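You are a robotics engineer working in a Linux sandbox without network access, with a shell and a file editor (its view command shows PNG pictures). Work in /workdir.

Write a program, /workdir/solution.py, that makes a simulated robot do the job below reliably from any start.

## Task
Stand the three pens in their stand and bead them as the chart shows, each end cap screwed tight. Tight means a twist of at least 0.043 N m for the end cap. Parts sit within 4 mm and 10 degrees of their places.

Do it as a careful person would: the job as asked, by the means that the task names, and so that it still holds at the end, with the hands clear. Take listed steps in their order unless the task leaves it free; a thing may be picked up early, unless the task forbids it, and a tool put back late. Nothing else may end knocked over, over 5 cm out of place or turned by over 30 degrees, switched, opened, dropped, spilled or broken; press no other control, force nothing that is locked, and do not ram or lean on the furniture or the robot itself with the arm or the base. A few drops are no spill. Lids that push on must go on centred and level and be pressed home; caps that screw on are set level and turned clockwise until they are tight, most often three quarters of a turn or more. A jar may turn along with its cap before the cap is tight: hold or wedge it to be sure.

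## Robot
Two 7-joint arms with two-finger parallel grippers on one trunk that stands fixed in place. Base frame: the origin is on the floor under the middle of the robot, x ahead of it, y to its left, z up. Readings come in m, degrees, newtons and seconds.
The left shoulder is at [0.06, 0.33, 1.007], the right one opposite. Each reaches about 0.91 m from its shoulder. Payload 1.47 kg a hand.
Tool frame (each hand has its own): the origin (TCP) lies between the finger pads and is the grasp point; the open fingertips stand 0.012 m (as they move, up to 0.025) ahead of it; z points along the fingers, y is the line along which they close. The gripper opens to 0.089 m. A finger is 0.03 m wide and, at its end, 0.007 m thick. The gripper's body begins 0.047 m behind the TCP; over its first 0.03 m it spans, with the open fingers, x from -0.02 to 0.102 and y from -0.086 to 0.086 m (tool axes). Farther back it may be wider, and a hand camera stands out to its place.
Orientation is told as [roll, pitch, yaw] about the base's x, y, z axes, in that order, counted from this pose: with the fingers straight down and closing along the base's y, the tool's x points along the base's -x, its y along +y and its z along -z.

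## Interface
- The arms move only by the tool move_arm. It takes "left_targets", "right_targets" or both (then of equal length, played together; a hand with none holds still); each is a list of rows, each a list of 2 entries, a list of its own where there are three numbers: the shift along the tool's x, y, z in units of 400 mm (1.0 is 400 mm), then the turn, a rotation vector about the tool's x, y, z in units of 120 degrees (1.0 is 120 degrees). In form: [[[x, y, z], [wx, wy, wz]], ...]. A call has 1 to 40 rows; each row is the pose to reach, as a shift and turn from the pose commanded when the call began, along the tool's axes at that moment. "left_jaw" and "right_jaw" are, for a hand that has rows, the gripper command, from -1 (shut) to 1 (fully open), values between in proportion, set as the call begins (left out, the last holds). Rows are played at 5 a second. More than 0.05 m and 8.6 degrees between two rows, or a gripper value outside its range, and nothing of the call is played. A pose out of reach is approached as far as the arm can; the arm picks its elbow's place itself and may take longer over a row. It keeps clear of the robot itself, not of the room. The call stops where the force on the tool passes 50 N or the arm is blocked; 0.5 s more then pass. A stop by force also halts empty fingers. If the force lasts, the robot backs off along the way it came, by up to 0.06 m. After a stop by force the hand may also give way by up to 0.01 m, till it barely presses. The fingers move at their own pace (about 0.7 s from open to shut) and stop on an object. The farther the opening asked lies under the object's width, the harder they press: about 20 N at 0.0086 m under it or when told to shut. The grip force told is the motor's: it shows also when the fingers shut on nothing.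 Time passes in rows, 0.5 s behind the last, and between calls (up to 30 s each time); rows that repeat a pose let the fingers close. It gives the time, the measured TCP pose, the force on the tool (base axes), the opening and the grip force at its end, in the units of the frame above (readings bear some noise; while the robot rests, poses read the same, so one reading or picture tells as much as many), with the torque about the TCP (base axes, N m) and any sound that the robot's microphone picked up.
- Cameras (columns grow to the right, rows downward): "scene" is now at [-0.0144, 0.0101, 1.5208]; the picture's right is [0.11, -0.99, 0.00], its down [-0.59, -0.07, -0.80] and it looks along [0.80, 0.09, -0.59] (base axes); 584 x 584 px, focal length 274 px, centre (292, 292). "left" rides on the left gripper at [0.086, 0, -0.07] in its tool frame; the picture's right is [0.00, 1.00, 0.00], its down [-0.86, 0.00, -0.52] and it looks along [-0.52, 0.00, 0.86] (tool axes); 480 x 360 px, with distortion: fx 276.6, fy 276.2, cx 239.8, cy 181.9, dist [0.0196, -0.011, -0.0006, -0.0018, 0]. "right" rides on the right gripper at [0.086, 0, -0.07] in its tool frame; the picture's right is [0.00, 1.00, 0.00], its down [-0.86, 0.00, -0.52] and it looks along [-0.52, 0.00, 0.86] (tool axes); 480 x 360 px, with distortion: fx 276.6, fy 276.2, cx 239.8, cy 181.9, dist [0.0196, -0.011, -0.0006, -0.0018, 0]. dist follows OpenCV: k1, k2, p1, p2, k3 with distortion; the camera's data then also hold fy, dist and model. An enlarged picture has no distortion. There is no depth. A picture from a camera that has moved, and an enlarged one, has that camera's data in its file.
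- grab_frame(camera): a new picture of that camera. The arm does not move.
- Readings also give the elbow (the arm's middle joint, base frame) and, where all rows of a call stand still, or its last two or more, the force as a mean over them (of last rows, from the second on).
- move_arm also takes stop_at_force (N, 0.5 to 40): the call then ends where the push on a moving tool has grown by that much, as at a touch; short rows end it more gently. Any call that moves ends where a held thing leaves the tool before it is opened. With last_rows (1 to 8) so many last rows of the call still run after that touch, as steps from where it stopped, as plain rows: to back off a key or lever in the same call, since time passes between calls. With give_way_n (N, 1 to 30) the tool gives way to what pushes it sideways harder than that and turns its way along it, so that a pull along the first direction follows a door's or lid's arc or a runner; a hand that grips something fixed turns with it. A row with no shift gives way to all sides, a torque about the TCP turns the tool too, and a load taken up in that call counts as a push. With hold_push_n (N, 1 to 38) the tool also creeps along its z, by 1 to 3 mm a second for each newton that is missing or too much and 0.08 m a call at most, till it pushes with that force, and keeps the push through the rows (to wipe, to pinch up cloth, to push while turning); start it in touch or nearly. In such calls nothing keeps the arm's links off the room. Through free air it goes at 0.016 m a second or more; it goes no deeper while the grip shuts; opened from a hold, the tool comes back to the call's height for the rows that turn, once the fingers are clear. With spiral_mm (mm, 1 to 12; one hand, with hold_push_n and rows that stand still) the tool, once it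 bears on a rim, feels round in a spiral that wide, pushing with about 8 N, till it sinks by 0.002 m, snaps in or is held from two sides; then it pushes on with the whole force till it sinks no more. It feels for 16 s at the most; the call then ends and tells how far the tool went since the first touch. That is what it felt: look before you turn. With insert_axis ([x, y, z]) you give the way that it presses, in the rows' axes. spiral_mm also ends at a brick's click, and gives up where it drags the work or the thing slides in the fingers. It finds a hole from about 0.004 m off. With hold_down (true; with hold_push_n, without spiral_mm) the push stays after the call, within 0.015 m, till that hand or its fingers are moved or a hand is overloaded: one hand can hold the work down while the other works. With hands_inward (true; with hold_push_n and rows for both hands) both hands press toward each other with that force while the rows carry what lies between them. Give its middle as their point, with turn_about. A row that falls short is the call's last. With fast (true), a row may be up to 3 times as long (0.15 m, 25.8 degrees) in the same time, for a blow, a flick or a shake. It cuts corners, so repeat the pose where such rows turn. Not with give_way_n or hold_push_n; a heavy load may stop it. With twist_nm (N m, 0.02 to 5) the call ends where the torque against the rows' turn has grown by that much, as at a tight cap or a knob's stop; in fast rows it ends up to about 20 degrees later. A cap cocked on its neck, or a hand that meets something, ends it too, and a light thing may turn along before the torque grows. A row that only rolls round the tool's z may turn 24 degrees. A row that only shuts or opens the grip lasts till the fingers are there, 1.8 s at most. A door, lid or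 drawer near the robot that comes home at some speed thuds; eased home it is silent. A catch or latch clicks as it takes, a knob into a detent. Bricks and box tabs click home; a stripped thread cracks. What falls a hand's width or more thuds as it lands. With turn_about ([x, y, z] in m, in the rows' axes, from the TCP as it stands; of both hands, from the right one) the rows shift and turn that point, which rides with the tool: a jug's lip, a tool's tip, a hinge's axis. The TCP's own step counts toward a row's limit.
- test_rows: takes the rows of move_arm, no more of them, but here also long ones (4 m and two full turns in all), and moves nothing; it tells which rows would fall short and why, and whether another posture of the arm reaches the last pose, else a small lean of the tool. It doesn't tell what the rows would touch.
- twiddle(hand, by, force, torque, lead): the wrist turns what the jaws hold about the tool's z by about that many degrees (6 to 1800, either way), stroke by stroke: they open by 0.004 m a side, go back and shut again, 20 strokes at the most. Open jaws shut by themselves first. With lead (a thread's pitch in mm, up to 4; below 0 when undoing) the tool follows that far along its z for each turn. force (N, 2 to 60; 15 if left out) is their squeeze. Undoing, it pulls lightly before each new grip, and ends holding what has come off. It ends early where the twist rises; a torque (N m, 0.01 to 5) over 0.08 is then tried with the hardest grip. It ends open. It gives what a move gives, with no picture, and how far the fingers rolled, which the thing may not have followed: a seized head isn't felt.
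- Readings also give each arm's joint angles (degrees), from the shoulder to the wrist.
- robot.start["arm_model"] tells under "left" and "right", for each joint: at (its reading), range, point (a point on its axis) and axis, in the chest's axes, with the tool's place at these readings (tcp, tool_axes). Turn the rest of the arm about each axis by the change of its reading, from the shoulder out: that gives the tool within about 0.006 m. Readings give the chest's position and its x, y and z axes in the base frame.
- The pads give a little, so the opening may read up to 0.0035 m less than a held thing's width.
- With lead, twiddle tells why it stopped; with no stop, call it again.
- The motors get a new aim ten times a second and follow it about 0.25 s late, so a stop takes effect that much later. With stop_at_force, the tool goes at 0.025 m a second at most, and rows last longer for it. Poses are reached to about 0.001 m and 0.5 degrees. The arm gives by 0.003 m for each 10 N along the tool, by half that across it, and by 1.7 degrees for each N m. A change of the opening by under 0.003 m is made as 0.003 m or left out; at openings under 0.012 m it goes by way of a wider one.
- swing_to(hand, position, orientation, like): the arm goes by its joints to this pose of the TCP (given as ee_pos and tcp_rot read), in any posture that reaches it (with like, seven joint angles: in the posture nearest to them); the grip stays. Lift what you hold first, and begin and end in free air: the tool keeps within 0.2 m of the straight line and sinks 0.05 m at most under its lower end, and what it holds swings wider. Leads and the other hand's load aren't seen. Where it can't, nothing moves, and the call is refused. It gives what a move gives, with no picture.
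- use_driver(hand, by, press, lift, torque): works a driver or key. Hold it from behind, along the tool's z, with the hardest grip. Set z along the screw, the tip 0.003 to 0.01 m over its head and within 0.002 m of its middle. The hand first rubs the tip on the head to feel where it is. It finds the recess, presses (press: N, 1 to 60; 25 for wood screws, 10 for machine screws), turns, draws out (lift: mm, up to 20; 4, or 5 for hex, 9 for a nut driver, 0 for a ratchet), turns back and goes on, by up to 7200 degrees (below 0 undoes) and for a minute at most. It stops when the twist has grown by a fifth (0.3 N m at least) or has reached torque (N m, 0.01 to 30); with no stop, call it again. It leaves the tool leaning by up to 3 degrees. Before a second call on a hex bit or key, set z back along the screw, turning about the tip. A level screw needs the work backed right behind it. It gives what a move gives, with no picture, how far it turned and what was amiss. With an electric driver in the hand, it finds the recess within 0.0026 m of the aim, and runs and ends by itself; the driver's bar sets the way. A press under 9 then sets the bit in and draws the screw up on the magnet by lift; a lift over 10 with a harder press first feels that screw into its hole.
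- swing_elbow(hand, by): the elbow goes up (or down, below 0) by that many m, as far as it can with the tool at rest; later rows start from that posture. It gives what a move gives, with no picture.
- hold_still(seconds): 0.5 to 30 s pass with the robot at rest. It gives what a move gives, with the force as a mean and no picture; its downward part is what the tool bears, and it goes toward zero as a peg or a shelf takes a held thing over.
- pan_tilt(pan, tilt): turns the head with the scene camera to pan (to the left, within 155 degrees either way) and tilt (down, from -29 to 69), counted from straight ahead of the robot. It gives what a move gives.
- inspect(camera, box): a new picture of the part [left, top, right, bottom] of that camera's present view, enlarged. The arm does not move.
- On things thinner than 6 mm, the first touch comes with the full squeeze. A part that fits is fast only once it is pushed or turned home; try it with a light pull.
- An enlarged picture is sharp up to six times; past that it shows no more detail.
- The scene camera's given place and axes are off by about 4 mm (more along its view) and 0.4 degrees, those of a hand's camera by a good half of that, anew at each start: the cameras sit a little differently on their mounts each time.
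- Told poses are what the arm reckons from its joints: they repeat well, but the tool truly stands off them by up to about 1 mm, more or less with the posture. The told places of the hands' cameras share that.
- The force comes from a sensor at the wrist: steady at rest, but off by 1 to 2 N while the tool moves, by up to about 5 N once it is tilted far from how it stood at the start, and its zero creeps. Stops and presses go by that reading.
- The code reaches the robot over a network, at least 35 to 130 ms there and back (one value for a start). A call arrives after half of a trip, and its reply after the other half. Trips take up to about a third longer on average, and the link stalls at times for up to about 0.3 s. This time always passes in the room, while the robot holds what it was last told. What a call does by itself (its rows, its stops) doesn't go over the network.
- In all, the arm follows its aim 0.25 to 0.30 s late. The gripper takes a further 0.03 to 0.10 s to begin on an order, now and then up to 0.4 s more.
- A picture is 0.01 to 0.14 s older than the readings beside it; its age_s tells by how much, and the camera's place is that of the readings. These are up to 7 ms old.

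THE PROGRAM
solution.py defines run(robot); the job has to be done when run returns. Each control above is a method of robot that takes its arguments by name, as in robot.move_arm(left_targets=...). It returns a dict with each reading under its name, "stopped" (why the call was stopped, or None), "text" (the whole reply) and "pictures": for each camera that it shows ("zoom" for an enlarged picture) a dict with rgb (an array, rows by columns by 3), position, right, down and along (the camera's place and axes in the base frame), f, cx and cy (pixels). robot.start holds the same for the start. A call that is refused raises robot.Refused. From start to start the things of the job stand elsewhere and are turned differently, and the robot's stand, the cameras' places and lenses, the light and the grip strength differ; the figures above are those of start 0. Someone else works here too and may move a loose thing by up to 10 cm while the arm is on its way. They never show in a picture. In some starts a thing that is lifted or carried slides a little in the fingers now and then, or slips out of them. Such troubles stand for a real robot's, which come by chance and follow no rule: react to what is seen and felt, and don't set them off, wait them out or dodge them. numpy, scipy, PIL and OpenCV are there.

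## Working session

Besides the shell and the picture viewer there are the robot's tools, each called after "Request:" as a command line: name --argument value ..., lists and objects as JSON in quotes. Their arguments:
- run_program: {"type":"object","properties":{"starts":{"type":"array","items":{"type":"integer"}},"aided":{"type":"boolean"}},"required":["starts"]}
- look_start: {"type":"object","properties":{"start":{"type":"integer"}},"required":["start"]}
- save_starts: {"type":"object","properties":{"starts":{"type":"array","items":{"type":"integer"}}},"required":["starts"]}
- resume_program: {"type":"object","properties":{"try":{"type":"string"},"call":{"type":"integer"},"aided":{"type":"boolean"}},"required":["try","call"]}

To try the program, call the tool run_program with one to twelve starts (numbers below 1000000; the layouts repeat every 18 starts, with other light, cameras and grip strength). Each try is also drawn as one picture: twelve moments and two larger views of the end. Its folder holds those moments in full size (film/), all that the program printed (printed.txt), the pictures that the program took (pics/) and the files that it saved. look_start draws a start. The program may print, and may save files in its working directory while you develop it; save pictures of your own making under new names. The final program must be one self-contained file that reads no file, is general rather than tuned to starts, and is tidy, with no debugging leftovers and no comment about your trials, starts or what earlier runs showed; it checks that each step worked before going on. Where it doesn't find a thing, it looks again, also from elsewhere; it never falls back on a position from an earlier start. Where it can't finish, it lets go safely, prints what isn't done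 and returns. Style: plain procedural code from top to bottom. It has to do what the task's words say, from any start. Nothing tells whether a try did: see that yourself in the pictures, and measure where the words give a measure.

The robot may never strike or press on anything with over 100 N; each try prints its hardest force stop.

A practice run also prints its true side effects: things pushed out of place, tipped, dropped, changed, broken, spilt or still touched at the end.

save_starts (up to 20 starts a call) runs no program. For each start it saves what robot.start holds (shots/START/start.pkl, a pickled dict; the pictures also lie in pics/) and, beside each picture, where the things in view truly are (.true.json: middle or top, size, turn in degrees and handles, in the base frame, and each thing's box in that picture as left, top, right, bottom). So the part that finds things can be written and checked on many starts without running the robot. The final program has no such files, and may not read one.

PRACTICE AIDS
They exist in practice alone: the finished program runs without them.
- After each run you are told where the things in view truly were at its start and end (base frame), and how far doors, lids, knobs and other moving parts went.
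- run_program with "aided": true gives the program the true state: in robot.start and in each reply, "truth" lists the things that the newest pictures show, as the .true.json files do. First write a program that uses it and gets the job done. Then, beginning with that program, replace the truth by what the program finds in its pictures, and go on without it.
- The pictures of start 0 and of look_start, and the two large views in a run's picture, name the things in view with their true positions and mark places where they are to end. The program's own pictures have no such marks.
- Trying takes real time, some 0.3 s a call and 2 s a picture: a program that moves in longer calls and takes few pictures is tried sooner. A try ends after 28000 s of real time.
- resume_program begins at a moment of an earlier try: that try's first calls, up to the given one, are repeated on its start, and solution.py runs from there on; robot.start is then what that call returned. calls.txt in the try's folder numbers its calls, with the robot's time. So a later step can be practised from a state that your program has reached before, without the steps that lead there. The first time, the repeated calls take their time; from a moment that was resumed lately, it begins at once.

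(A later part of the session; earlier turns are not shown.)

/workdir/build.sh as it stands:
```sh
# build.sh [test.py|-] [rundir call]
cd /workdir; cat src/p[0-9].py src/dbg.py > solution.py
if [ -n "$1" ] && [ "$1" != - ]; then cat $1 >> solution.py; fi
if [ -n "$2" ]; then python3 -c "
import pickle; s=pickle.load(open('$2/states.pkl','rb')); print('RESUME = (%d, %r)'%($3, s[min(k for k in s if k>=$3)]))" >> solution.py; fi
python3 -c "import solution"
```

```bash
cd /workdir; cat src/p2.py
```

```text
# ---------------------------------------------------------------- moving

def tool(azimuth, tilt):
    """Fingers tilted from straight down towards azimuth, closing level, with the camera on top."""
    return turn('yz', [180 - tilt, azimuth]) @ turn('z', 180)


def radial(hand, point):
    return bearing(point - SHOULDER[hand])


def other(hand):
    return HANDS[hand == 'left']


def pose(job, hand):
    axes = turn('xyz', job.reading[hand + '_tcp_rot']) @ np.diag([-1, 1, -1])
    return np.array(job.reading[hand + '_ee_pos']) + axes @ CORNER, axes


def width(job, hand):
    return job.reading[hand + '_grip_width']


def move(job, hand, path, opening=None, step=0.04, **options):
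    """Takes the hand through the poses of path; tells why it was stopped, or None."""
    poses = [job.aim[hand]]
    for point, axes in path:
        start, start_axes = poses[-1]
        spin = Rotation.from_matrix(start_axes.T @ axes).as_rotvec()
        count = int(max(np.linalg.norm(point - start) / step, np.degrees(np.linalg.norm(spin)) / 8.4)) + 1
        poses += [(start + share * (point - start), start_axes @ Rotation.from_rotvec(share * spin).as_matrix())
                  for share in np.arange(1, count + 1) / count]
    if opening is not None:
        options[hand + '_jaw'] = float(np.clip(2 * opening / 0.089 - 1, -1, 1))
    for first in range(0, len(poses) - 1, 40):
        (start, start_axes), *rest = poses[first:first + 41]
        rows = [[((start_axes.T @ (point - axes @ CORNER - start) + CORNER) / 0.4).tolist(),
                 (Rotation.from_matrix(start_axes.T @ axes).as_rotvec(degrees=True) / 120).tolist()]
                for point, axes in rest]
        job.reading = job.robot.move_arm(**{hand + '_targets': rows}, **options)
        if job.reading['stopped']:
            job.aim[hand] = pose(job, hand)
            return job.reading['stopped']
        job.aim[hand] = rest[-1]
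    return None


def glide(job, hand, path, opening=None, step=0.04):
    """A move through free air, which has to arrive."""
    stopped = move(job, hand, path + path[-1:], opening, step)
    if stopped or np.linalg.norm(pose(job, hand)[0] - path[-1][0]) > 0.004:
        job.aim[hand] = pose(job, hand)
        raise Trouble(f'the {hand} hand did not get to its place ({stopped})')


def set_fingers(job, hand, opening):
    move(job, hand, [job.aim[hand]], opening)
    return width(job, hand)


def rise(job, hand, z=TRAVEL_Z):
    point, axes = job.aim[hand]
    if point[2] < z - 0.001:
        glide(job, hand, [(at_height(point, z), axes)])


def travel(job, hand, point, axes, opening=None, z=TRAVEL_Z):
    """Up, across above the pens, and straight down to a pose."""
    start, start_axes = job.aim[hand]
    above = (at_height(point, max(z, point[2])), axes)
    glide(job, hand, [(at_height(start, max(z, start[2])), start_axes), above, above, (point, axes)], opening)


def swing(job, hand, point, axes, roll=0):
    """Goes by the joints to a pose, in the posture with the elbow up."""
    like = [radial(hand, point) * (-1 if hand == 'left' else 1), 30, 0, 100, 0, 10, roll]
    angles = Rotation.from_matrix(axes @ np.diag([-1, 1, -1])).as_euler('xyz', degrees=True)
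    job.reading = job.robot.swing_to(hand=hand, position=(point - axes @ CORNER).tolist(),
                                     orientation=angles.tolist(), like=like)
    job.aim[hand] = pose(job, hand) if job.reading['stopped'] else (point, axes)
    if job.reading['stopped']:
        raise Trouble(f'the {hand} arm was stopped in a swing')


def park(job, hand):
    if np.linalg.norm(job.aim[hand][0] - PARK[hand]) > 0.001:
        rise(job, hand, 1.0)
        swing(job, hand, PARK[hand], tool(radial(hand, PARK[hand]), LOOK_TILT))


# ---------------------------------------------------------------- keeping clear

def block(low, high, spacing):
    """Points on the faces of a box."""
    sides = [np.linspace(a, b, int((b - a) / spacing) + 2) for a, b in zip(low, high)]
    points = np.stack(np.meshgrid(*sides), -1).reshape(-1, 3)
    return points[((points == low) | (points == high)).any(1)]


def hand_shape(opening):
    """Points on a hand with its camera, in tool axes from the fingers' corner."""
    finger = block((-0.015, 0, -0.04), (0.015, 0.008, 0.025), 0.005)
    finger[:, 1] = opening / 2 + finger[:, 1] * np.interp(finger[:, 2], [-0.04, 0.01], [2.5, 1])
    half = 0.055 + 0.35 * opening
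    return np.vstack([finger, finger * [1, -1, 1], block((-0.025, -half, -0.08), (0.03, half, -0.04), 0.01),
                      block((-0.04, -0.055, -0.2), (0.04, 0.055, -0.08), 0.02),
                      block((0.03, -0.022, -0.11), (0.105, 0.022, -0.048), 0.015)]) - CORNER


def in_frame(thing, points):
    """Level coordinates of points along and across a thing."""
    return ((points - thing.centre) @ turn('z', thing.yaw))[..., :2]


def outside(thing, half, points):
    """How far points lie outside a thing's rectangle (below 0 within it)."""
    over = np.abs(in_frame(thing, points)) - half[:2]
    return np.linalg.norm(np.maximum(over, 0), axis=-1) + np.minimum(over.max(-1), 0)


def floor_under(job, point):
    return at_height(point, MAT_Z if outside(job.mat, MAT_HALF, point) < 0 else TABLE_Z)


def hole(job, index):
    return job.stand.centre + (1 - index) * HOLE_PITCH * heading(job.stand.yaw)


def clearance(job, points, ignore=None):
    """The least distance from points to the things on the table."""
    z = points[:, 2]
    gaps = [np.maximum(outside(job.stand, STAND_HALF, points), z - STAND_Z),
            np.maximum(outside(job.rack, RACK_HALF, points), z - RACK_Z - 0.01)]
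    for pen in job.pens:
        if pen is not ignore and pen.standing:
            gaps.append(np.maximum(apart(points, hole(job, pen.index)) - 0.011, z - TIP_Z - 0.012))
    for part in job.parts:
        if part is not ignore:
            gaps.append(np.maximum(apart(points, part.centre) - PARTS[part.kind][0], z - MAT_Z - PARTS[part.kind][1]))
    return np.min(gaps)


def pose_quality(job, hand, point, axes, opening, ignore=None):
    """How much room a hand has at a pose, counted up to a comfortable 0.01 m; below 0 if the pose won't do."""
    level = tool(bearing(axes[:, 2]), np.degrees(np.arccos(-axes[2, 2]))) if axes[2, 0] < -0.3 else axes
    wrist = point + level @ [-0.061, 0, -0.272]
    spare = ARM_SPAN - np.linalg.norm(wrist - SHOULDER[hand])
    if spare < 0 or wrist[1] < job.mat.centre[1] - MAT_HALF[0] - 0.12:
        return -1
    points = point + hand_shape(opening) @ axes.T
    room = min(clearance(job, points, ignore), wrist[2] - 0.06 - MAT_Z)
    if point[2] < MAT_Z - 0.002:
        room = min(room, 0.002 + np.maximum(outside(job.mat, MAT_HALF, points), points[:, 2] - MAT_Z).min())
    return min(room, 0.01)


def best_axes(job, hand, point, tilt, opening, ignore=None, azimuths=None):
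    """The quality and the orientation of the best pose at point; facing straight out from the shoulder is liked."""
    ahead = radial(hand, point)
    offs = np.arange(-90, 91, 5) if azimuths is None else (np.array(azimuths) - ahead + 180) % 360 - 180
    rated = [(pose_quality(job, hand, point, tool(ahead + off, tilt), opening, ignore), off) for off in offs]
    quality, off = max(rated, key=lambda option: option[0] - 0.00005 * abs(option[1]))
    return quality, tool(ahead + off, tilt)


# ---------------------------------------------------------------- looking

def as_camera(picture):
    return {key: np.array(picture[key]) for key in ('rgb', 'position', 'right', 'down', 'along', 'f', 'cx', 'cy')}


def photograph(job, camera, points):
    """An enlarged picture of what lies round points, from the scene camera or a hand's."""
    if camera == 'scene':
        cam, shift = job.scene_cam, job.shift['scene']
    else:
        point, axes = pose(job, camera)
        mount = job.mount[camera]
        cam = {**mount, **{key: axes @ mount[key] for key in ('right', 'down', 'along')},
               'position': point + axes @ mount['position']}
        shift = axes @ job.shift[camera]
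    size = np.array(cam['rgb'].shape[1::-1])
    pixels = project(cam, points - shift)
    half = size * np.clip((np.ptp(pixels, axis=0) / size).max(), 1 / 6, 1) / 2
    middle = np.clip((pixels.min(0) + pixels.max(0)) / 2, half, size - half)
    reply = job.robot.inspect(camera=camera, box=[int(edge) for edge in (*(middle - half), *(middle + half))])
    cam = as_camera(reply['pictures']['zoom'])
    cam['position'] = cam['position'] + shift
    return cam


def look(job, camera, centre, half, step):
    return top_view(photograph(job, camera, square(centre, half)), centre, half, step)


def calibrate(job, hand):
    """Finds where a hand's camera really sits, from how the inner edges of the open fingers show."""
    point, axes = pose(job, hand)
    corners = [point + axes @ (PAD_CORNER - CORNER + [0, side * LOOK_OPENING / 2, 0]) for side in (-1, 1)]
    cam = photograph(job, hand, square(point, 0.036))
    slope = cv2.Sobel(cv2.GaussianBlur(np.log(cam['rgb'].mean(2) + 10), (0, 0), 1), -1, 1, 0)
    offsets = np.stack(np.meshgrid(*[np.arange(-45, 45, 0.5)] * 2), -1)
    run = np.linspace(0.004, 0.02, 30)[:, None]
    found = []
    for side, corner in zip((-1, 1), corners):
        edge = project(cam, corner + np.vstack([run * axes[:, 0], -run * axes[:, 2]]))
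        score = -side * sum(sample(slope, offsets + pixel) for pixel in edge)
        found.append(project(cam, corner) + offsets.reshape(-1, 2)[score.argmax()])
    fit = least_squares(lambda mm: (project(cam, corners - axes @ mm / 1000) - found).ravel(), np.zeros(3))
    job.shifts[hand].append(job.shift[hand] + fit.x / 1000)
    job.shift[hand] = np.median(job.shifts[hand], axis=0)


def note_stand(job, found):
    """Keeps the numbering of the holes: the stand's yaw points to the first one."""
    before = job.stand.yaw if job.stand else 75
    job.stand = SimpleNamespace(centre=found.centre, yaw=before + (found.yaw - before + 90) % 180 - 90)


def spot_stand(job):
    view = look(job, 'scene', at_height(job.mat.centre, STAND_Z), (0.26, 0.45), 0.003)
    found = best_fit(view, stand_shape, range(0, 180, 4), 0.35, 'brown')
    if found.score < 0.35:
        raise Trouble('the stand is not to be seen')
    view = look(job, 'scene', found.centre, 0.15, 0.001)
    note_stand(job, best_fit(view, stand_shape, found.yaw + np.arange(-4, 4.1, 0.5), 0.01))


def measure_stand(job, hand):
    """Measures the stand with a hand's camera from where the hand is."""
    cam = photograph(job, hand, square(job.stand.centre, 0.25))
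    found = best_fit(top_view(cam, job.stand.centre, 0.25, 0.002), stand_shape,
                     job.stand.yaw + np.arange(-45, 46, 3), 0.14, 'brown')
    found = best_fit(top_view(cam, found.centre, 0.14, 0.0007), stand_shape,
                     found.yaw + np.arange(-3, 3.1, 0.5), 0.01)
    log('stand', hand, found)
    if found.score < 0.38:
        raise Trouble('the hand does not see the stand')
    note_stand(job, found)


def stand_outlook(job, hand, z):
    azimuth = radial(hand, job.stand.centre)
    return at_height(job.stand.centre, z) - 0.13 * heading(azimuth), tool(azimuth, LOOK_TILT)


def visit_stand(job, hand):
    park(job, other(hand))
    travel(job, hand, *stand_outlook(job, hand, TRAVEL_Z), LOOK_OPENING)
    if not job.shifts[hand]:
        calibrate(job, hand)
    measure_stand(job, hand)


def spot_parts(job, view):
    """What looks like a loose bead or cap in a view of the scene camera."""
    scores = []
    for kind in PARTS:
        bodies = [part_surface(kind) @ turn('z', yaw).T for yaw in range(0, 90, 15 if 'cube' in kind else 90)]
        share = area_mean(view, tint(view.rgb, kind), 0.8 * bodies[0])
        scores.append(np.max([edge_match(view, [body]) for body in bodies], 0) * np.minimum(share + 0.3, 1))
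    busy = view.edges[0] + view.edges[2]
    clutter = (9 * area_mean(view, busy, ring(0.033, 0)) - 4 * area_mean(view, busy, ring(0.022, 0))) / 5
    best = np.max(scores, 0)
    peaks = (best == cv2.dilate(best, np.ones((41, 41)))) & (best - clutter / 2 > 0.25)
    found = []
    for row, column in np.argwhere(peaks):
        near = {kind: score[max(row - 5, 0):row + 6, max(column - 5, 0):column + 6].max()
                for kind, score in zip(PARTS, scores)}
        kind = max(near, key=near.get)
        point = view.points[row, column]
        centre = onto_level(view.cam, point, floor_under(job, point)[2] + PARTS[kind][1] / 2)
        hidden = min(outside(job.stand, STAND_HALF, onto_level(view.cam, point, z)) for z in (MAT_Z, STAND_Z))
        if hidden > 0.004 and outside(job.rack, RACK_HALF + 0.015, centre) > 0:
            found.append(SimpleNamespace(kind=kind, centre=centre, checked=False, likeness=near,
                                         score=best[row, column] - clutter[row, column] / 2))
    return found


def survey(job):
    """With both hands out of the way, finds the mat, the stand and the loose parts."""
    for hand in HANDS:
        park(job, hand)
    spot_mat(job)
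    spot_stand(job)
    found = []
    for along in (-0.375, -0.125, 0.125, 0.375):
        centre = job.mat.centre + along * heading(job.mat.yaw) + [-0.03, 0, 0.007]
        parts = spot_parts(job, look(job, 'scene', centre, (0.2, 0.16), 0.0008))
        found += [part for part in parts if abs(part.centre[1] - centre[1]) < 0.14
                  and outside(job.mat, MAT_HALF, part.centre) < (0.12 if part.centre[0] < 0.75 else 0)]
    job.parts = []
    for part in sorted(found, key=lambda part: -part.score):
        if all(apart(part.centre, known.centre) > 0.014 for known in job.parts):
            job.parts.append(part)
    log('parts', *[f'{p.kind} {(p.centre[:2] * 1000).round()} {p.score:.2f};' for p in job.parts])


def spot_mat(job):
    view = look(job, 'scene', np.array([0.71, 0.0, MAT_Z]), (0.27, 0.55), 0.002)
    job.mat = best_fit(view, lambda yaw: slab_shape(MAT_HALF, yaw), np.arange(80, 100.1, 1), 0.2)
    if job.mat.score < 0.25:
        raise Trouble('the mat is not to be seen')


def lying_pen_shape(yaw):
    return pen_shape(turn('yz', [90, yaw]))


def spot_pen(job, pen):
    """Finds a lying pen with the scene camera; its place is its collar's, its yaw that of its rod."""
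    view = look(job, 'scene', at_height(job.mat.centre, RACK_Z) - [0.03, 0, 0], (0.2, 0.5), 0.002)
    found = best_fit(view, lying_pen_shape, range(0, 360, 6), 0.5, pen.colour)
    log('spot', pen.colour, found)
    if found.score < 0.25 or found.share < 0.15:
        raise Trouble(f'the {pen.colour} pen is not to be seen')
    pen.centre, pen.yaw = found.centre, found.yaw


def stack_top(pen):
    return COLLAR_Z + sum(PARTS[kind][1] for kind in pen.parts)


def leaning(body, lean):
    """A body on a standing pen whose tip is off plumb by lean."""
    return body + body[:, 2:] * lean / (TIP_Z - PIVOT_Z)


def rod_shape(pen, lean):
    """The free end of a standing pen's rod, from its tip, and the top bead if little of the rod shows."""
    free = TIP_Z - stack_top(pen)
    bodies = [np.vstack([ring(ROD_RADIUS, -0.002), ring(ROD_RADIUS, -min(free, 0.05))])]
    if free < 0.012:
        bodies.append(part_surface(pen.parts[-1]) - (free + PARTS[pen.parts[-1]][1] / 2) * UP)
    return [leaning(body, lean) for body in bodies]


def peer(job, hand, pen, axes, side):
    """A picture of a standing pen from in front and from one side."""
    plumb = at_height(hole(job, pen.index), TIP_Z)
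    point = plumb + turn('z', bearing(axes[:, 2])) @ [-0.06, 0.04 * side, 0.033]
    travel(job, hand, point, axes, z=point[2])
    return photograph(job, hand, square(plumb - 0.01 * UP, 0.03))


def find_tip(job, hand, pen, axes):
    """Measures where the tip of a standing pen's rod is: where its lines in two pictures cross."""
    cams = [peer(job, hand, pen, axes, side) for side in (1, -1)]
    tip = plumb = at_height(hole(job, pen.index), TIP_Z)
    for cam in cams:
        keep('tip', cam, pen=pen, plumb=plumb, hand=hand)
    lean = np.zeros(3)
    for step, reach, spread in ((0.0004, 0.015, 0.003), (0.0002, 0.003, 0.001)):
        first, second = (top_view(cam, tip, 0.024 + reach, step) for cam in cams)
        leans = [lean + spread * np.array([x, y, 0]) for x in (-1, 0, 1) for y in (-1, 0, 1)]
        found = best_fit(first, lambda lean: rod_shape(pen, lean), leans, reach, also=[second])
        tip, lean = found.centre, found.yaw
    log('tip', pen.colour, len(pen.parts), ((tip - plumb)[:2] * 1000).round(1), (lean[:2] * 1000).round(), f'{found.score:.2f}')
    if found.score < 0.33:
        raise Trouble(f'the tip of the {pen.colour} pen is not where it was')
    return tip
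```

```bash
cd /workdir; cat src/p3.py; cat src/dbg.py; cat dev/kept.py; cat dev/x_hold.py; ls dev runs
```

```text
# ---------------------------------------------------------------- pens

PEN_GRIP = np.array([0.015, 0.0, -0.004])  # where a pen lies between the fingers, from their corner
PEN_AXIS = tool(0, PEN_TILT).T @ UP  # the way its rod points, in tool axes
GRIP_TO_COLLAR = 0.029


def take_pen(job, pen):
    """Picks a lying pen up by its barrel; gives the hand that holds it."""
    hand = min(HANDS, key=lambda hand: apart(pen.centre, SHOULDER[hand]))
    park(job, other(hand))
    azimuth = radial(hand, pen.centre)
    travel(job, hand, pen.centre + 0.07 * UP - 0.04 * heading(azimuth), tool(azimuth, LOOK_TILT), LOOK_OPENING)
    found = best_fit(look(job, hand, pen.centre, 0.11, 0.0005), lying_pen_shape,
                     pen.yaw + np.arange(-8, 8.1, 1), 0.02, pen.colour)
    log('pen', pen.colour, found)
    if found.score < 0.25 or found.share < 0.15:
        raise Trouble(f'the {pen.colour} pen is not where it was')
    pen.centre, pen.yaw = found.centre, found.yaw
    rod = heading(pen.yaw)
    roll = 12 * np.sign(np.cross(UP, rod) @ heading(azimuth))
    axes = Rotation.from_rotvec(roll * rod, degrees=True).as_matrix() @ tool(pen.yaw, PEN_TILT - 90)
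    point = pen.centre - GRIP_TO_COLLAR * rod - axes @ PEN_GRIP
    travel(job, hand, point + 0.02 * UP, axes, 0.022, z=0.86)
    glide(job, hand, [(point, axes)], step=0.01)
    if not 0.007 < set_fingers(job, hand, 0) < 0.013:
        set_fingers(job, hand, 0.022)
        raise Trouble(f'the fingers missed the {pen.colour} pen')
    glide(job, hand, [(point + 0.03 * UP, axes)], step=0.015)
    back = -0.06 * heading(azimuth)
    glide(job, hand, [(point + back + 0.1 * UP, axes), (at_height(point + 2 * back, 0.99), tool(azimuth, LOOK_TILT))])
    return hand


def stand_pen(job, pen):
    hand = take_pen(job, pen)
    drop = COLLAR_Z - NIB_Z - GRIP_TO_COLLAR
    glide(job, hand, [stand_outlook(job, hand, 0.99)])
    measure_stand(job, hand)
    target = hole(job, pen.index)
    offset = drop * UP - tool(radial(hand, target), PEN_TILT) @ PEN_GRIP
    quality, axes = best_axes(job, hand, target + offset - 0.022 * UP, PEN_TILT, 0.025)
    if quality < 0.002:
        raise Trouble(f'the hole for the {pen.colour} pen is out of reach')
    offset = drop * UP - axes @ PEN_GRIP
    travel(job, hand, target + offset + 0.006 * UP, axes, z=TRAVEL_Z + 0.03)
    keep('held pen', photograph(job, hand, square(job.aim[hand][0], 0.03)), pen=pen, hand=hand)
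    keep('near stand', photograph(job, hand, square(job.stand.centre, 0.12)), pen=pen, hand=hand, stand=job.stand)
    stopped = move(job, hand, [(target + offset - 0.03 * UP, axes)], stop_at_force=5)
    depth = (target + offset - pose(job, hand)[0])[2]
    log('insert', f'{quality:.3f} {depth:.4f}', stopped)
    if depth < 0.018:
        raise Trouble(f'the {pen.colour} pen did not go into its hole')
    set_fingers(job, hand, 0.025)
    pen.standing = True
    point, axes = job.aim[hand]
    glide(job, hand, [(point - 0.05 * axes[:, 2], axes)])
    rise(job, hand)


# ---------------------------------------------------------------- beads

def family(kind):
    return HUES.get(kind.split()[0])


def upright_shape(kind, yaw):
    return [part_surface(kind) @ turn('z', yaw).T]


def fit_part(view, kind, reach):
    lying = range(0, 360 if kind == 'end cap' else 180, 15)
    choices = [(0, yaw) for yaw in range(0, 90, 3)] if 'cube' in kind else [(0, 0)] + [(90, yaw) for yaw in lying]
    surface = part_surface(kind)
    found = best_fit(view, lambda angles: [surface @ turn('yz', angles).T], choices, reach, kind)
    found.kind, (found.tilt, found.yaw) = kind, found.yaw
    return found


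def find_bore(view, found):
    """Sets a bead's tilt and yaw by where its dark bore shows from above, if it shows."""
    radius, height = PARTS[found.kind][:2]
    inside = apart(view.points, found.centre) < radius - 0.001
    light = area_mean(view, view.rgb.max(2), ring(0.0013, 0))
    darkest = np.where(inside, light, 255)
    spot = view.points.reshape(-1, 3)[darkest.argmin()]
    usual = np.median(light[inside])
    bore = inside & (apart(view.points, spot) < 0.004) & (view.rgb.max(2) <= (darkest.min() + usual) / 2)
    offset = onto_level(view.cam, view.points[bore].mean(0), found.centre[2] + height / 2) - found.centre
    darkness = darkest.min() / usual
    log('bore', f'{darkness:.2f}', (offset[:2] * 1000).round(1))
    if darkness < 0.4 and apart(offset, 0) < 0.0018:
        found.tilt = 0
    elif darkness < 0.8 and 'round' in found.kind:
        found.tilt, found.yaw = np.degrees(np.arcsin(min(apart(offset, 0) / radius * 1.2, 1))), bearing(offset)
    else:
        found.tilt = 90


def examine(job, hand, part):
    """Looks at a loose part from straight above: what it is, where, and how it lies."""
    park(job, other(hand))
    for height in (0.05, 0.1, 0.19):
        point = floor_under(job, part.centre) + height * UP
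        quality, axes = best_axes(job, hand, point, LOOK_TILT, LOOK_OPENING)
        if quality > 0.005:
            break
    else:
        raise Trouble(f'the {part.kind} is out of reach')
    travel(job, hand, point, axes, LOOK_OPENING)
    if len(job.shifts[hand]) < 3:
        calibrate(job, hand)
    view = look(job, hand, part.centre, 0.034, 0.00025)
    keep('examine', view, hand=hand, kind=part.kind)
    found = max((fit_part(view, kind, 0.018) for kind in PARTS if family(kind) == family(part.kind)),
                key=lambda found: found.score)
    log('examine', hand, part.kind, found, ((found.centre - part.centre)[:2] * 1000).round(1))
    if found.score < 0.42:
        job.parts.remove(part)
        return False
    if found.kind != 'end cap':
        find_bore(view, found)
    part.kind, part.centre, part.tilt, part.yaw, part.checked = found.kind, found.centre, found.tilt, found.yaw, True
    return True


def pick(job, hand, part, point, axes):
    """Takes a part with the fingers' corner at point, and lifts it."""
    size = 2 * PARTS[part.kind][0]
    glide(job, hand, [(at_height(point, job.aim[hand][0][2]), axes), (point + 0.015 * UP, axes)], size + 0.011)
    stopped = move(job, hand, [(point, axes)], stop_at_force=6)
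    grip = set_fingers(job, hand, 0)
    log('pick', f'{grip:.4f}', stopped, ((pose(job, hand)[0] - point) * 1000).round(1))
    if not size - 0.004 < grip < size + 0.002:
        set_fingers(job, hand, size + 0.011)
        rise(job, hand)
        raise Trouble(f'the fingers missed the {part.kind}')
    job.parts.remove(part)
    glide(job, hand, [(point + 0.02 * UP, axes)], step=0.01)


def take_part(job, kind):
    """Picks up an upright part of a kind; gives the hand that holds it."""
    for _ in range(12):
        options = [part for part in job.parts if part.kind == kind] or \
            [part for part in job.parts if family(part.kind) == family(kind) and not part.checked]
        if not options:
            raise Trouble(f'no {kind} is to be seen')
        part = max(options, key=lambda part: part.score + 3 * (part.likeness[kind] - max(part.likeness.values())))
        hand = min(HANDS, key=lambda hand: apart(part.centre, SHOULDER[hand]))
        if not examine(job, hand, part) or part.kind != kind:
            continue
        if part.tilt:
            raise Trouble('lying')
        point = floor_under(job, part.centre)
        azimuths = part.yaw + np.arange(0, 360, 90) if 'cube' in kind else None
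        quality, axes = best_axes(job, hand, point, BEAD_TILT, 2 * PARTS[kind][0] + 0.011, part, azimuths)
        log('grasp', f'{quality:.4f}', round(bearing(axes[:, 2]) - radial(hand, point)))
        if quality < 0.001:
            raise Trouble('no room')
        pick(job, hand, part, point, axes)
        return hand
    raise Trouble(f'no {kind} could be taken')


def held_offset(job, hand, kind):
    """Where the foot of the held part is, from the fingers' corner, in tool axes."""
    point, axes = pose(job, hand)
    height = PARTS[kind][1]
    view = look(job, hand, point + height / 2 * UP, 0.018, 0.00015)
    keep('held', view, hand=hand, kind=kind)
    body = part_surface(kind) @ turn('z', bearing(axes[:, 2])).T
    bore = [] if kind == 'end cap' else [ring(0.0022, height / 2 - 0.0008), ring(0.003, height / 2)]
    found = best_fit(view, lambda _: [body] + bore, [0], 0.006)
    offset = found.centre - view.centre
    log('held', f'{found.score:.2f}', (offset @ turn('z', bearing(axes[:, 2])) * 1000).round(1)[:2])
    return axes.T @ offset


def lower_onto_rod(job, hand, pen, kind, axes, depth):
    """Lowers the held part over a rod's tip, by depth at the most; gives how far it went."""
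    for attempt in range(6):
        tip = find_tip(job, hand, pen, axes)
        aim = tip - axes @ held_offset(job, hand, kind) + (attempt > 1) * 0.001 * heading(90 * attempt)
        glide(job, hand, [(aim + 0.025 * UP, axes), (aim + 0.025 * UP, axes), (aim + 0.004 * UP, axes)], step=0.02)
        lag = at_height(aim - pose(job, hand)[0], 0)
        down = -leaning(UP[None], tip - at_height(hole(job, pen.index), TIP_Z))[0]
        path = [(aim + lag + way * down, axes) for way in (-0.003, depth)]
        stopped = move(job, hand, path, stop_at_force=4)
        sunk = TIP_Z - pose(job, hand)[0][2]
        log('lower', kind, f'{depth:.4f} {sunk:.4f}', (lag[:2] * 1000).round(1), ((aim + sunk * down - pose(job, hand)[0])[:2] * 1000).round(1), bool(stopped), job.reading[hand + '_contact_force'])
        if sunk > min(depth - 0.004, 0.006):
            return sunk
    raise Trouble(f'the {kind} does not go onto the {pen.colour} pen')


def thread(job, pen, kind):
    hand = take_part(job, kind)
    plumb = at_height(hole(job, pen.index), TIP_Z)
    opening = 2 * PARTS[kind][0] + 0.01
    quality, axes = best_axes(job, hand, plumb - 0.02 * UP, BEAD_TILT, opening, pen)
    depth = max(depth for depth in np.linspace(0.01, TIP_Z - stack_top(pen) - 0.002, 12)
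                if depth == 0.01 or pose_quality(job, hand, plumb - depth * UP, axes, opening, pen) > 0.004)
    lower_onto_rod(job, hand, pen, kind, axes, depth)
    set_fingers(job, hand, opening)
    pen.parts.append(kind)
    keep('stack', peer(job, hand, pen, axes, 0), pen=pen, plumb=plumb, hand=hand)


# ---------------------------------------------------------------- the job

def begin(robot):
    job = SimpleNamespace(robot=robot, reading=robot.start, aim={}, mount={}, stand=None, parts=[],
                          shift={camera: np.zeros(3) for camera in HANDS + ('scene',)},
                          shifts={hand: [] for hand in HANDS})
    job.pens = [SimpleNamespace(colour=colour, index=index, standing=False, parts=[], capped=False)
                for index, colour in enumerate(CHART)]
    for hand in HANDS:
        point, axes = job.aim[hand] = pose(job, hand)
        cam = as_camera(robot.start['pictures'][hand])
        job.mount[hand] = {**cam, **{key: axes.T @ cam[key] for key in ('right', 'down', 'along')},
                           'position': axes.T @ (cam['position'] - point)}
    return job


def take_stock(job):
    for hand in HANDS:
        park(job, hand)
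    job.reading = job.robot.pan_tilt(pan=0, tilt=46)
    job.scene_cam = as_camera(job.robot.grab_frame(camera='scene')['pictures']['scene'])
    spot_mat(job)
    spot_stand(job)
    for hand in HANDS[::-1]:
        visit_stand(job, hand)
    measured = job.stand
    park(job, hand)
    spot_stand(job)
    job.shift['scene'] = measured.centre - job.stand.centre
    log('shifts', *[(s * 1000).round(1) for s in job.shift.values()])
    for pen in job.pens:
        spot_pen(job, pen)
    yaw = job.pens[0].yaw
    job.rack = SimpleNamespace(centre=np.mean([pen.centre for pen in job.pens], 0) - 0.034 * heading(yaw), yaw=yaw)
    survey(job)
    job.stand = measured


def work(job):
    if not job.parts:
        take_stock(job)
    for pen in job.pens[::-1]:
        if not pen.standing:
            stand_pen(job, pen)
    for pen in job.pens:
        for kind in CHART[pen.colour][len(pen.parts):]:
            thread(job, pen, kind)
    for hand in HANDS:
        park(job, hand)


import pickle, copy, traceback
RESUME = TEST = None
DBG = SimpleNamespace(job=None, kept=[], truth=None, lines=[])
def log(*a):
    def f(x):
        if isinstance(x, SimpleNamespace) and hasattr(x, 'score'):
            return f"[{getattr(x,'kind','')} {(x.centre[:2]*1000).round(1)} y{x.yaw:.1f} t{getattr(x,'tilt',0)} s{x.score:.2f} c{x.share:.2f}]"
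        return str(x)[:70] if isinstance(x, str) else str(x)
    DBG.lines.append(f"{DBG.job.reading['clock']:.0f} #{DBG.n} " + ' '.join(f(x) for x in a))
def keep(tag, view, **k):
    cam = view.cam if isinstance(view, SimpleNamespace) else view
    cam = dict(cam); cam['rgb'] = cv2.imencode('.jpg', cam['rgb'], [1, 97])[1]
    DBG.kept.append(dict(tag=tag, cam=cam, centre=getattr(view, 'centre', None), truth=DBG.truth, n=DBG.n, pose=pose(DBG.job, k['hand']) if 'hand' in k else None, **copy.deepcopy(k)))
class Spy:
    def __init__(s, r): s.r = r; s.start = r.start; s.Refused = r.Refused; DBG.n = 0
    def __getattr__(s, name):
        def call(**k):
            if name in ('move_arm', 'swing_to') and 'job' in vars(DBG) and DBG.job:
                small = lambda c: {**c, 'rgb': np.zeros(c['rgb'].shape[:2] + (0,))}
                st = {a: b for a, b in vars(DBG.job).items() if a not in ('robot', 'reading')}
                st['mount'] = {h: small(c) for h, c in st['mount'].items()}
                if 'scene_cam' in st: st['scene_cam'] = small(st['scene_cam'])
                DBG.states[DBG.n] = pickle.dumps(st)
            r = getattr(s.r, name)(**k); DBG.n += 1
            if 'pictures' in r and r['pictures']: DBG.truth = r.get('truth')
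            if r.get('stopped'): DBG.lines.append(f"   #{DBG.n} stopped: {r['stopped'][:150]}")
            for h in HANDS:
                if h + '_targets' in k or k.get('hand') == h:
                    if h == 'right': DBG.elbow = min(DBG.elbow, r['right_elbow'][1])
                    DBG.moves.append(f"#{DBG.n} {r['clock']:.0f} {name[:5]} {h} {np.round(r[h+'_ee_pos'],3)} q{np.round(r[h+'_joint angles']).astype(int)} e{np.round(r[h+'_elbow'],2)} F{r[h+'_contact_force']} w{r[h+'_grip_width']}")
            if 'sound' in r['text'].lower() or 'heard' in r['text'].lower(): DBG.lines.append(f"   #{DBG.n} sound: " + str({a: b for a, b in r.items() if 'sound' in a or 'heard' in a})[:150])
            return r
        return call
def run(robot):
    DBG.states = {}; DBG.elbow = 0; DBG.moves = []
    if RESUME:
        DBG.job = job = SimpleNamespace(robot=Spy(robot), reading=robot.start, **pickle.loads(RESUME[1])); DBG.n = RESUME[0]
        if 'left_ee_pos' not in job.reading: job.reading = job.robot.hold_still(seconds=0.5)
    else:
        DBG.job = job = begin(Spy(robot))
    try:
        (TEST or work)(job)
    except Exception:
        print(''.join(traceback.format_exc().splitlines(True)[-1:]), [f.lineno for f in traceback.extract_tb(__import__('sys').exc_info()[2])]); print('\n'.join(DBG.lines[-3:]))
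    print('elbow', DBG.elbow)
    open('log.txt', 'w').write('\n'.join(DBG.lines) + '\n')
    open('moves.txt', 'w').write('\n'.join(DBG.moves) + '\n')
    pickle.dump(DBG.kept, open('kept.pkl', 'wb')); pickle.dump(DBG.states, open('states.pkl', 'wb'))
import pickle,cv2,numpy as np,sys,glob
sys.path.insert(0,'/workdir')
def kept(pat,*tags):
    out=[]
    for d in sorted(glob.glob(f'/workdir/runs/{pat}/kept.pkl')):
        for e in pickle.load(open(d,'rb')):
            if e['tag'] in tags: e['run']=d.split('/')[-2]; e['cam']['rgb']=cv2.imdecode(e['cam']['rgb'],1); out.append(e)
    return out
def sheet(ims,cols,name='m',W=None):
    ims=[np.uint8(np.clip(i,0,255)) for i in ims]
    if W: ims=[cv2.resize(i,(W,W*ims[0].shape[0]//ims[0].shape[1]),interpolation=cv2.INTER_AREA) for i in ims]
    while len(ims)%cols: ims.append(ims[0]*0)
    cv2.imwrite(f'/workdir/pics/{name}.png',np.vstack([np.hstack(ims[i:i+cols]) for i in range(0,len(ims),cols)])[...,::-1])

def TEST(job):
    for p in job.pens: p.parts = p.beads
    pen = job.pens[0]; R = job.robot
    for h in HANDS: park(job, h)
    P = hole(job, 0); G = np.array([0.015, 0, -0.008])
    def show(h): print(h, np.round(job.reading[h+'_joint angles']).astype(int), np.round(job.reading[h+'_elbow'],2), job.reading[h+'_contact_force'], ((pose(job,h)[0]-job.aim[h][0])*1000).round(1), width(job,h))
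    h, c = 'right', 'left'
    axes = tool(radial(h, P) - 5, 72); point = at_height(P, 0.812) - axes @ G
    print(pose_quality(job, h, point, axes, 0.025, pen))
    travel(job, h, point - 0.05 * axes[:, 2], axes, 0.025); glide(job, h, [(point, axes)], step=0.015); show(h)
    set_fingers(job, h, 0); show(h)
    for tilt in (35, 40, 45):
        a = radial(c, P); top = at_height(P, 0.9056)
        travel(job, c, top + 0.05 * UP, tool(a - 30, tilt), 0.022)
        stop = move(job, c, [(top, tool(a - 30, tilt))], stop_at_force=5); show(c)
        for b in (0, 20, 35):
            stop = move(job, c, [(top, tool(a + b, tilt))], stop_at_force=6); show(c); print('  ', tilt, b, stop, job.reading[h+'_contact_force'], [k for k in job.reading['text'].split('\n') if 'clear' in k or 'short' in k])
        if tilt == 40: keep('s', photograph(job, 'scene', square(top, 0.15)))
dev:
cal.pkl
data.py
kept.py
rows.pkl
t_fing.py
t_hover.py
t_slab.py
t_sur.py
t_sur2.py
t_tip.py
v1.py
v2.py
v3.py
x_hold.py

runs:
002_start1
003_start0
004_start0
005_start0
006_start0
007_start0
008_start0
009_start0
010_start0
011_start10
011_start4
011_start9
012_start19
012_start20
012_start21
012_start23
012_start24
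012_start25
012_start26
012_start29
012_start30
012_start31
012_start32
012_start33
013_start9
014_start0
014_start9
015_start36
015_start38
015_start42
016_start36
016_start38
016_start42
017_start38
017_start42
018_start38
018_start42
019_start36
019_start38
019_start42
020_start42
```

```bash
cd /workdir; cat shots/0/pics/*scene*.true.json | head -c 5000
```

```text
{"time_s": 0.0, "things": [{"name": "pen stand", "centre": [0.798, 0.082, 0.771], "size": [0.21, 0.08, 0.042], "yaw": -90.0, "tilt": 0, "foot_top_z": [0.75, 0.792], "box": [269, 310, 323, 335]}, {"name": "pink pen", "centre": [0.753, 0.362, 0.771], "size": [0.011, 0.011, 0.155], "yaw": 0.0, "tilt": 90, "foot_top_z": [0.766, 0.777], "box": [207, 322, 244, 326]}, {"name": "pink round bead", "centre": [0.753, -0.263, 0.758], "size": [0.018, 0.017, 0.016], "yaw": 171.0, "tilt": 0, "foot_top_z": [0.75, 0.766]}, {"name": "gold spacer bead", "centre": [0.58, 0.356, 0.754], "size": [0.014, 0.013, 0.009], "yaw": -146.0, "tilt": 0, "foot_top_z": [0.75, 0.759]}, {"name": "white cube bead", "centre": [0.621, -0.233, 0.757], "size": [0.015, 0.015, 0.015], "yaw": -90.0, "tilt": 0, "foot_top_z": [0.75, 0.765]}, {"name": "gold spacer bead", "centre": [0.623, -0.092, 0.754], "size": [0.014, 0.013, 0.009], "yaw": 70.0, "tilt": 0, "foot_top_z": [0.75, 0.759]}, {"name": "pink round bead", "centre": [0.58, 0.432, 0.758], "size": [0.018, 0.017, 0.016], "yaw": 97.0, "tilt": 0, "foot_top_z": [0.75, 0.766]}, {"name": "teal pen", "centre": [0.797, 0.362, 0.771], "size": [0.011, 0.011, 0.155], "yaw": 0.0, "tilt": 90, "foot_top_z": [0.766, 0.777], "box": [222, 315, 247, 319]}, {"name": "gold spacer bead", "centre": [0.672, -0.081, 0.754], "size": [0.014, 0.013, 0.009], "yaw": -6.0, "tilt": 0, "foot_top_z": [0.75, 0.759]}, {"name":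 "teal round bead", "centre": [0.662, 0.261, 0.758], "size": [0.018, 0.017, 0.016], "yaw": 120.0, "tilt": 0, "foot_top_z": [0.75, 0.766]}, {"name": "yellow cube bead", "centre": [0.673, -0.233, 0.757], "size": [0.015, 0.015, 0.015], "yaw": -90.0, "tilt": 0, "foot_top_z": [0.75, 0.765]}, {"name": "white round bead", "centre": [0.64, -0.059, 0.758], "size": [0.018, 0.017, 0.016], "yaw": -6.0, "tilt": 0, "foot_top_z": [0.75, 0.766]}, {"name": "gold spacer bead", "centre": [0.673, -0.133, 0.754], "size": [0.014, 0.013, 0.009], "yaw": -90.0, "tilt": 0, "foot_top_z": [0.75, 0.759]}, {"name": "purple pen", "centre": [0.709, 0.362, 0.771], "size": [0.011, 0.011, 0.155], "yaw": 0.0, "tilt": 90, "foot_top_z": [0.766, 0.777], "box": [202, 330, 241, 334]}, {"name": "purple round bead", "centre": [0.673, -0.183, 0.758], "size": [0.018, 0.017, 0.016], "yaw": -90.0, "tilt": 0, "foot_top_z": [0.75, 0.766]}, {"name": "blue barrel bead", "centre": [0.621, -0.183, 0.762], "size": [0.021, 0.02, 0.024], "yaw": -90.0, "tilt": 0, "foot_top_z": [0.75, 0.774], "box": [365, 361, 372, 368]}]}
```

View /workdir/start0/pics/000_scene.png

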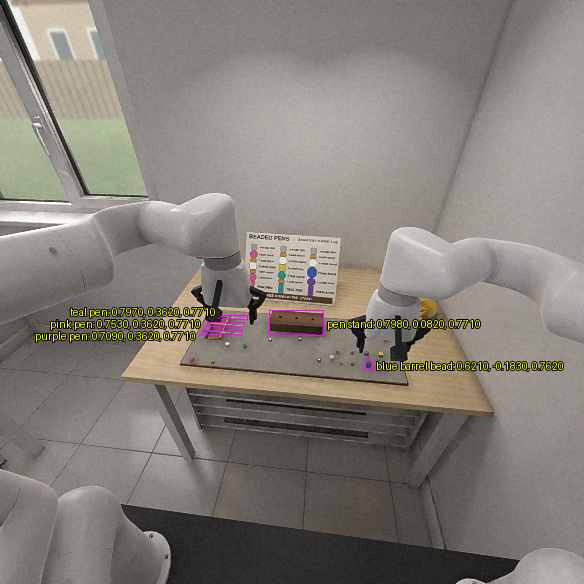

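```bash
cd /workdir; sh build.sh
```

```text
(no output)
```

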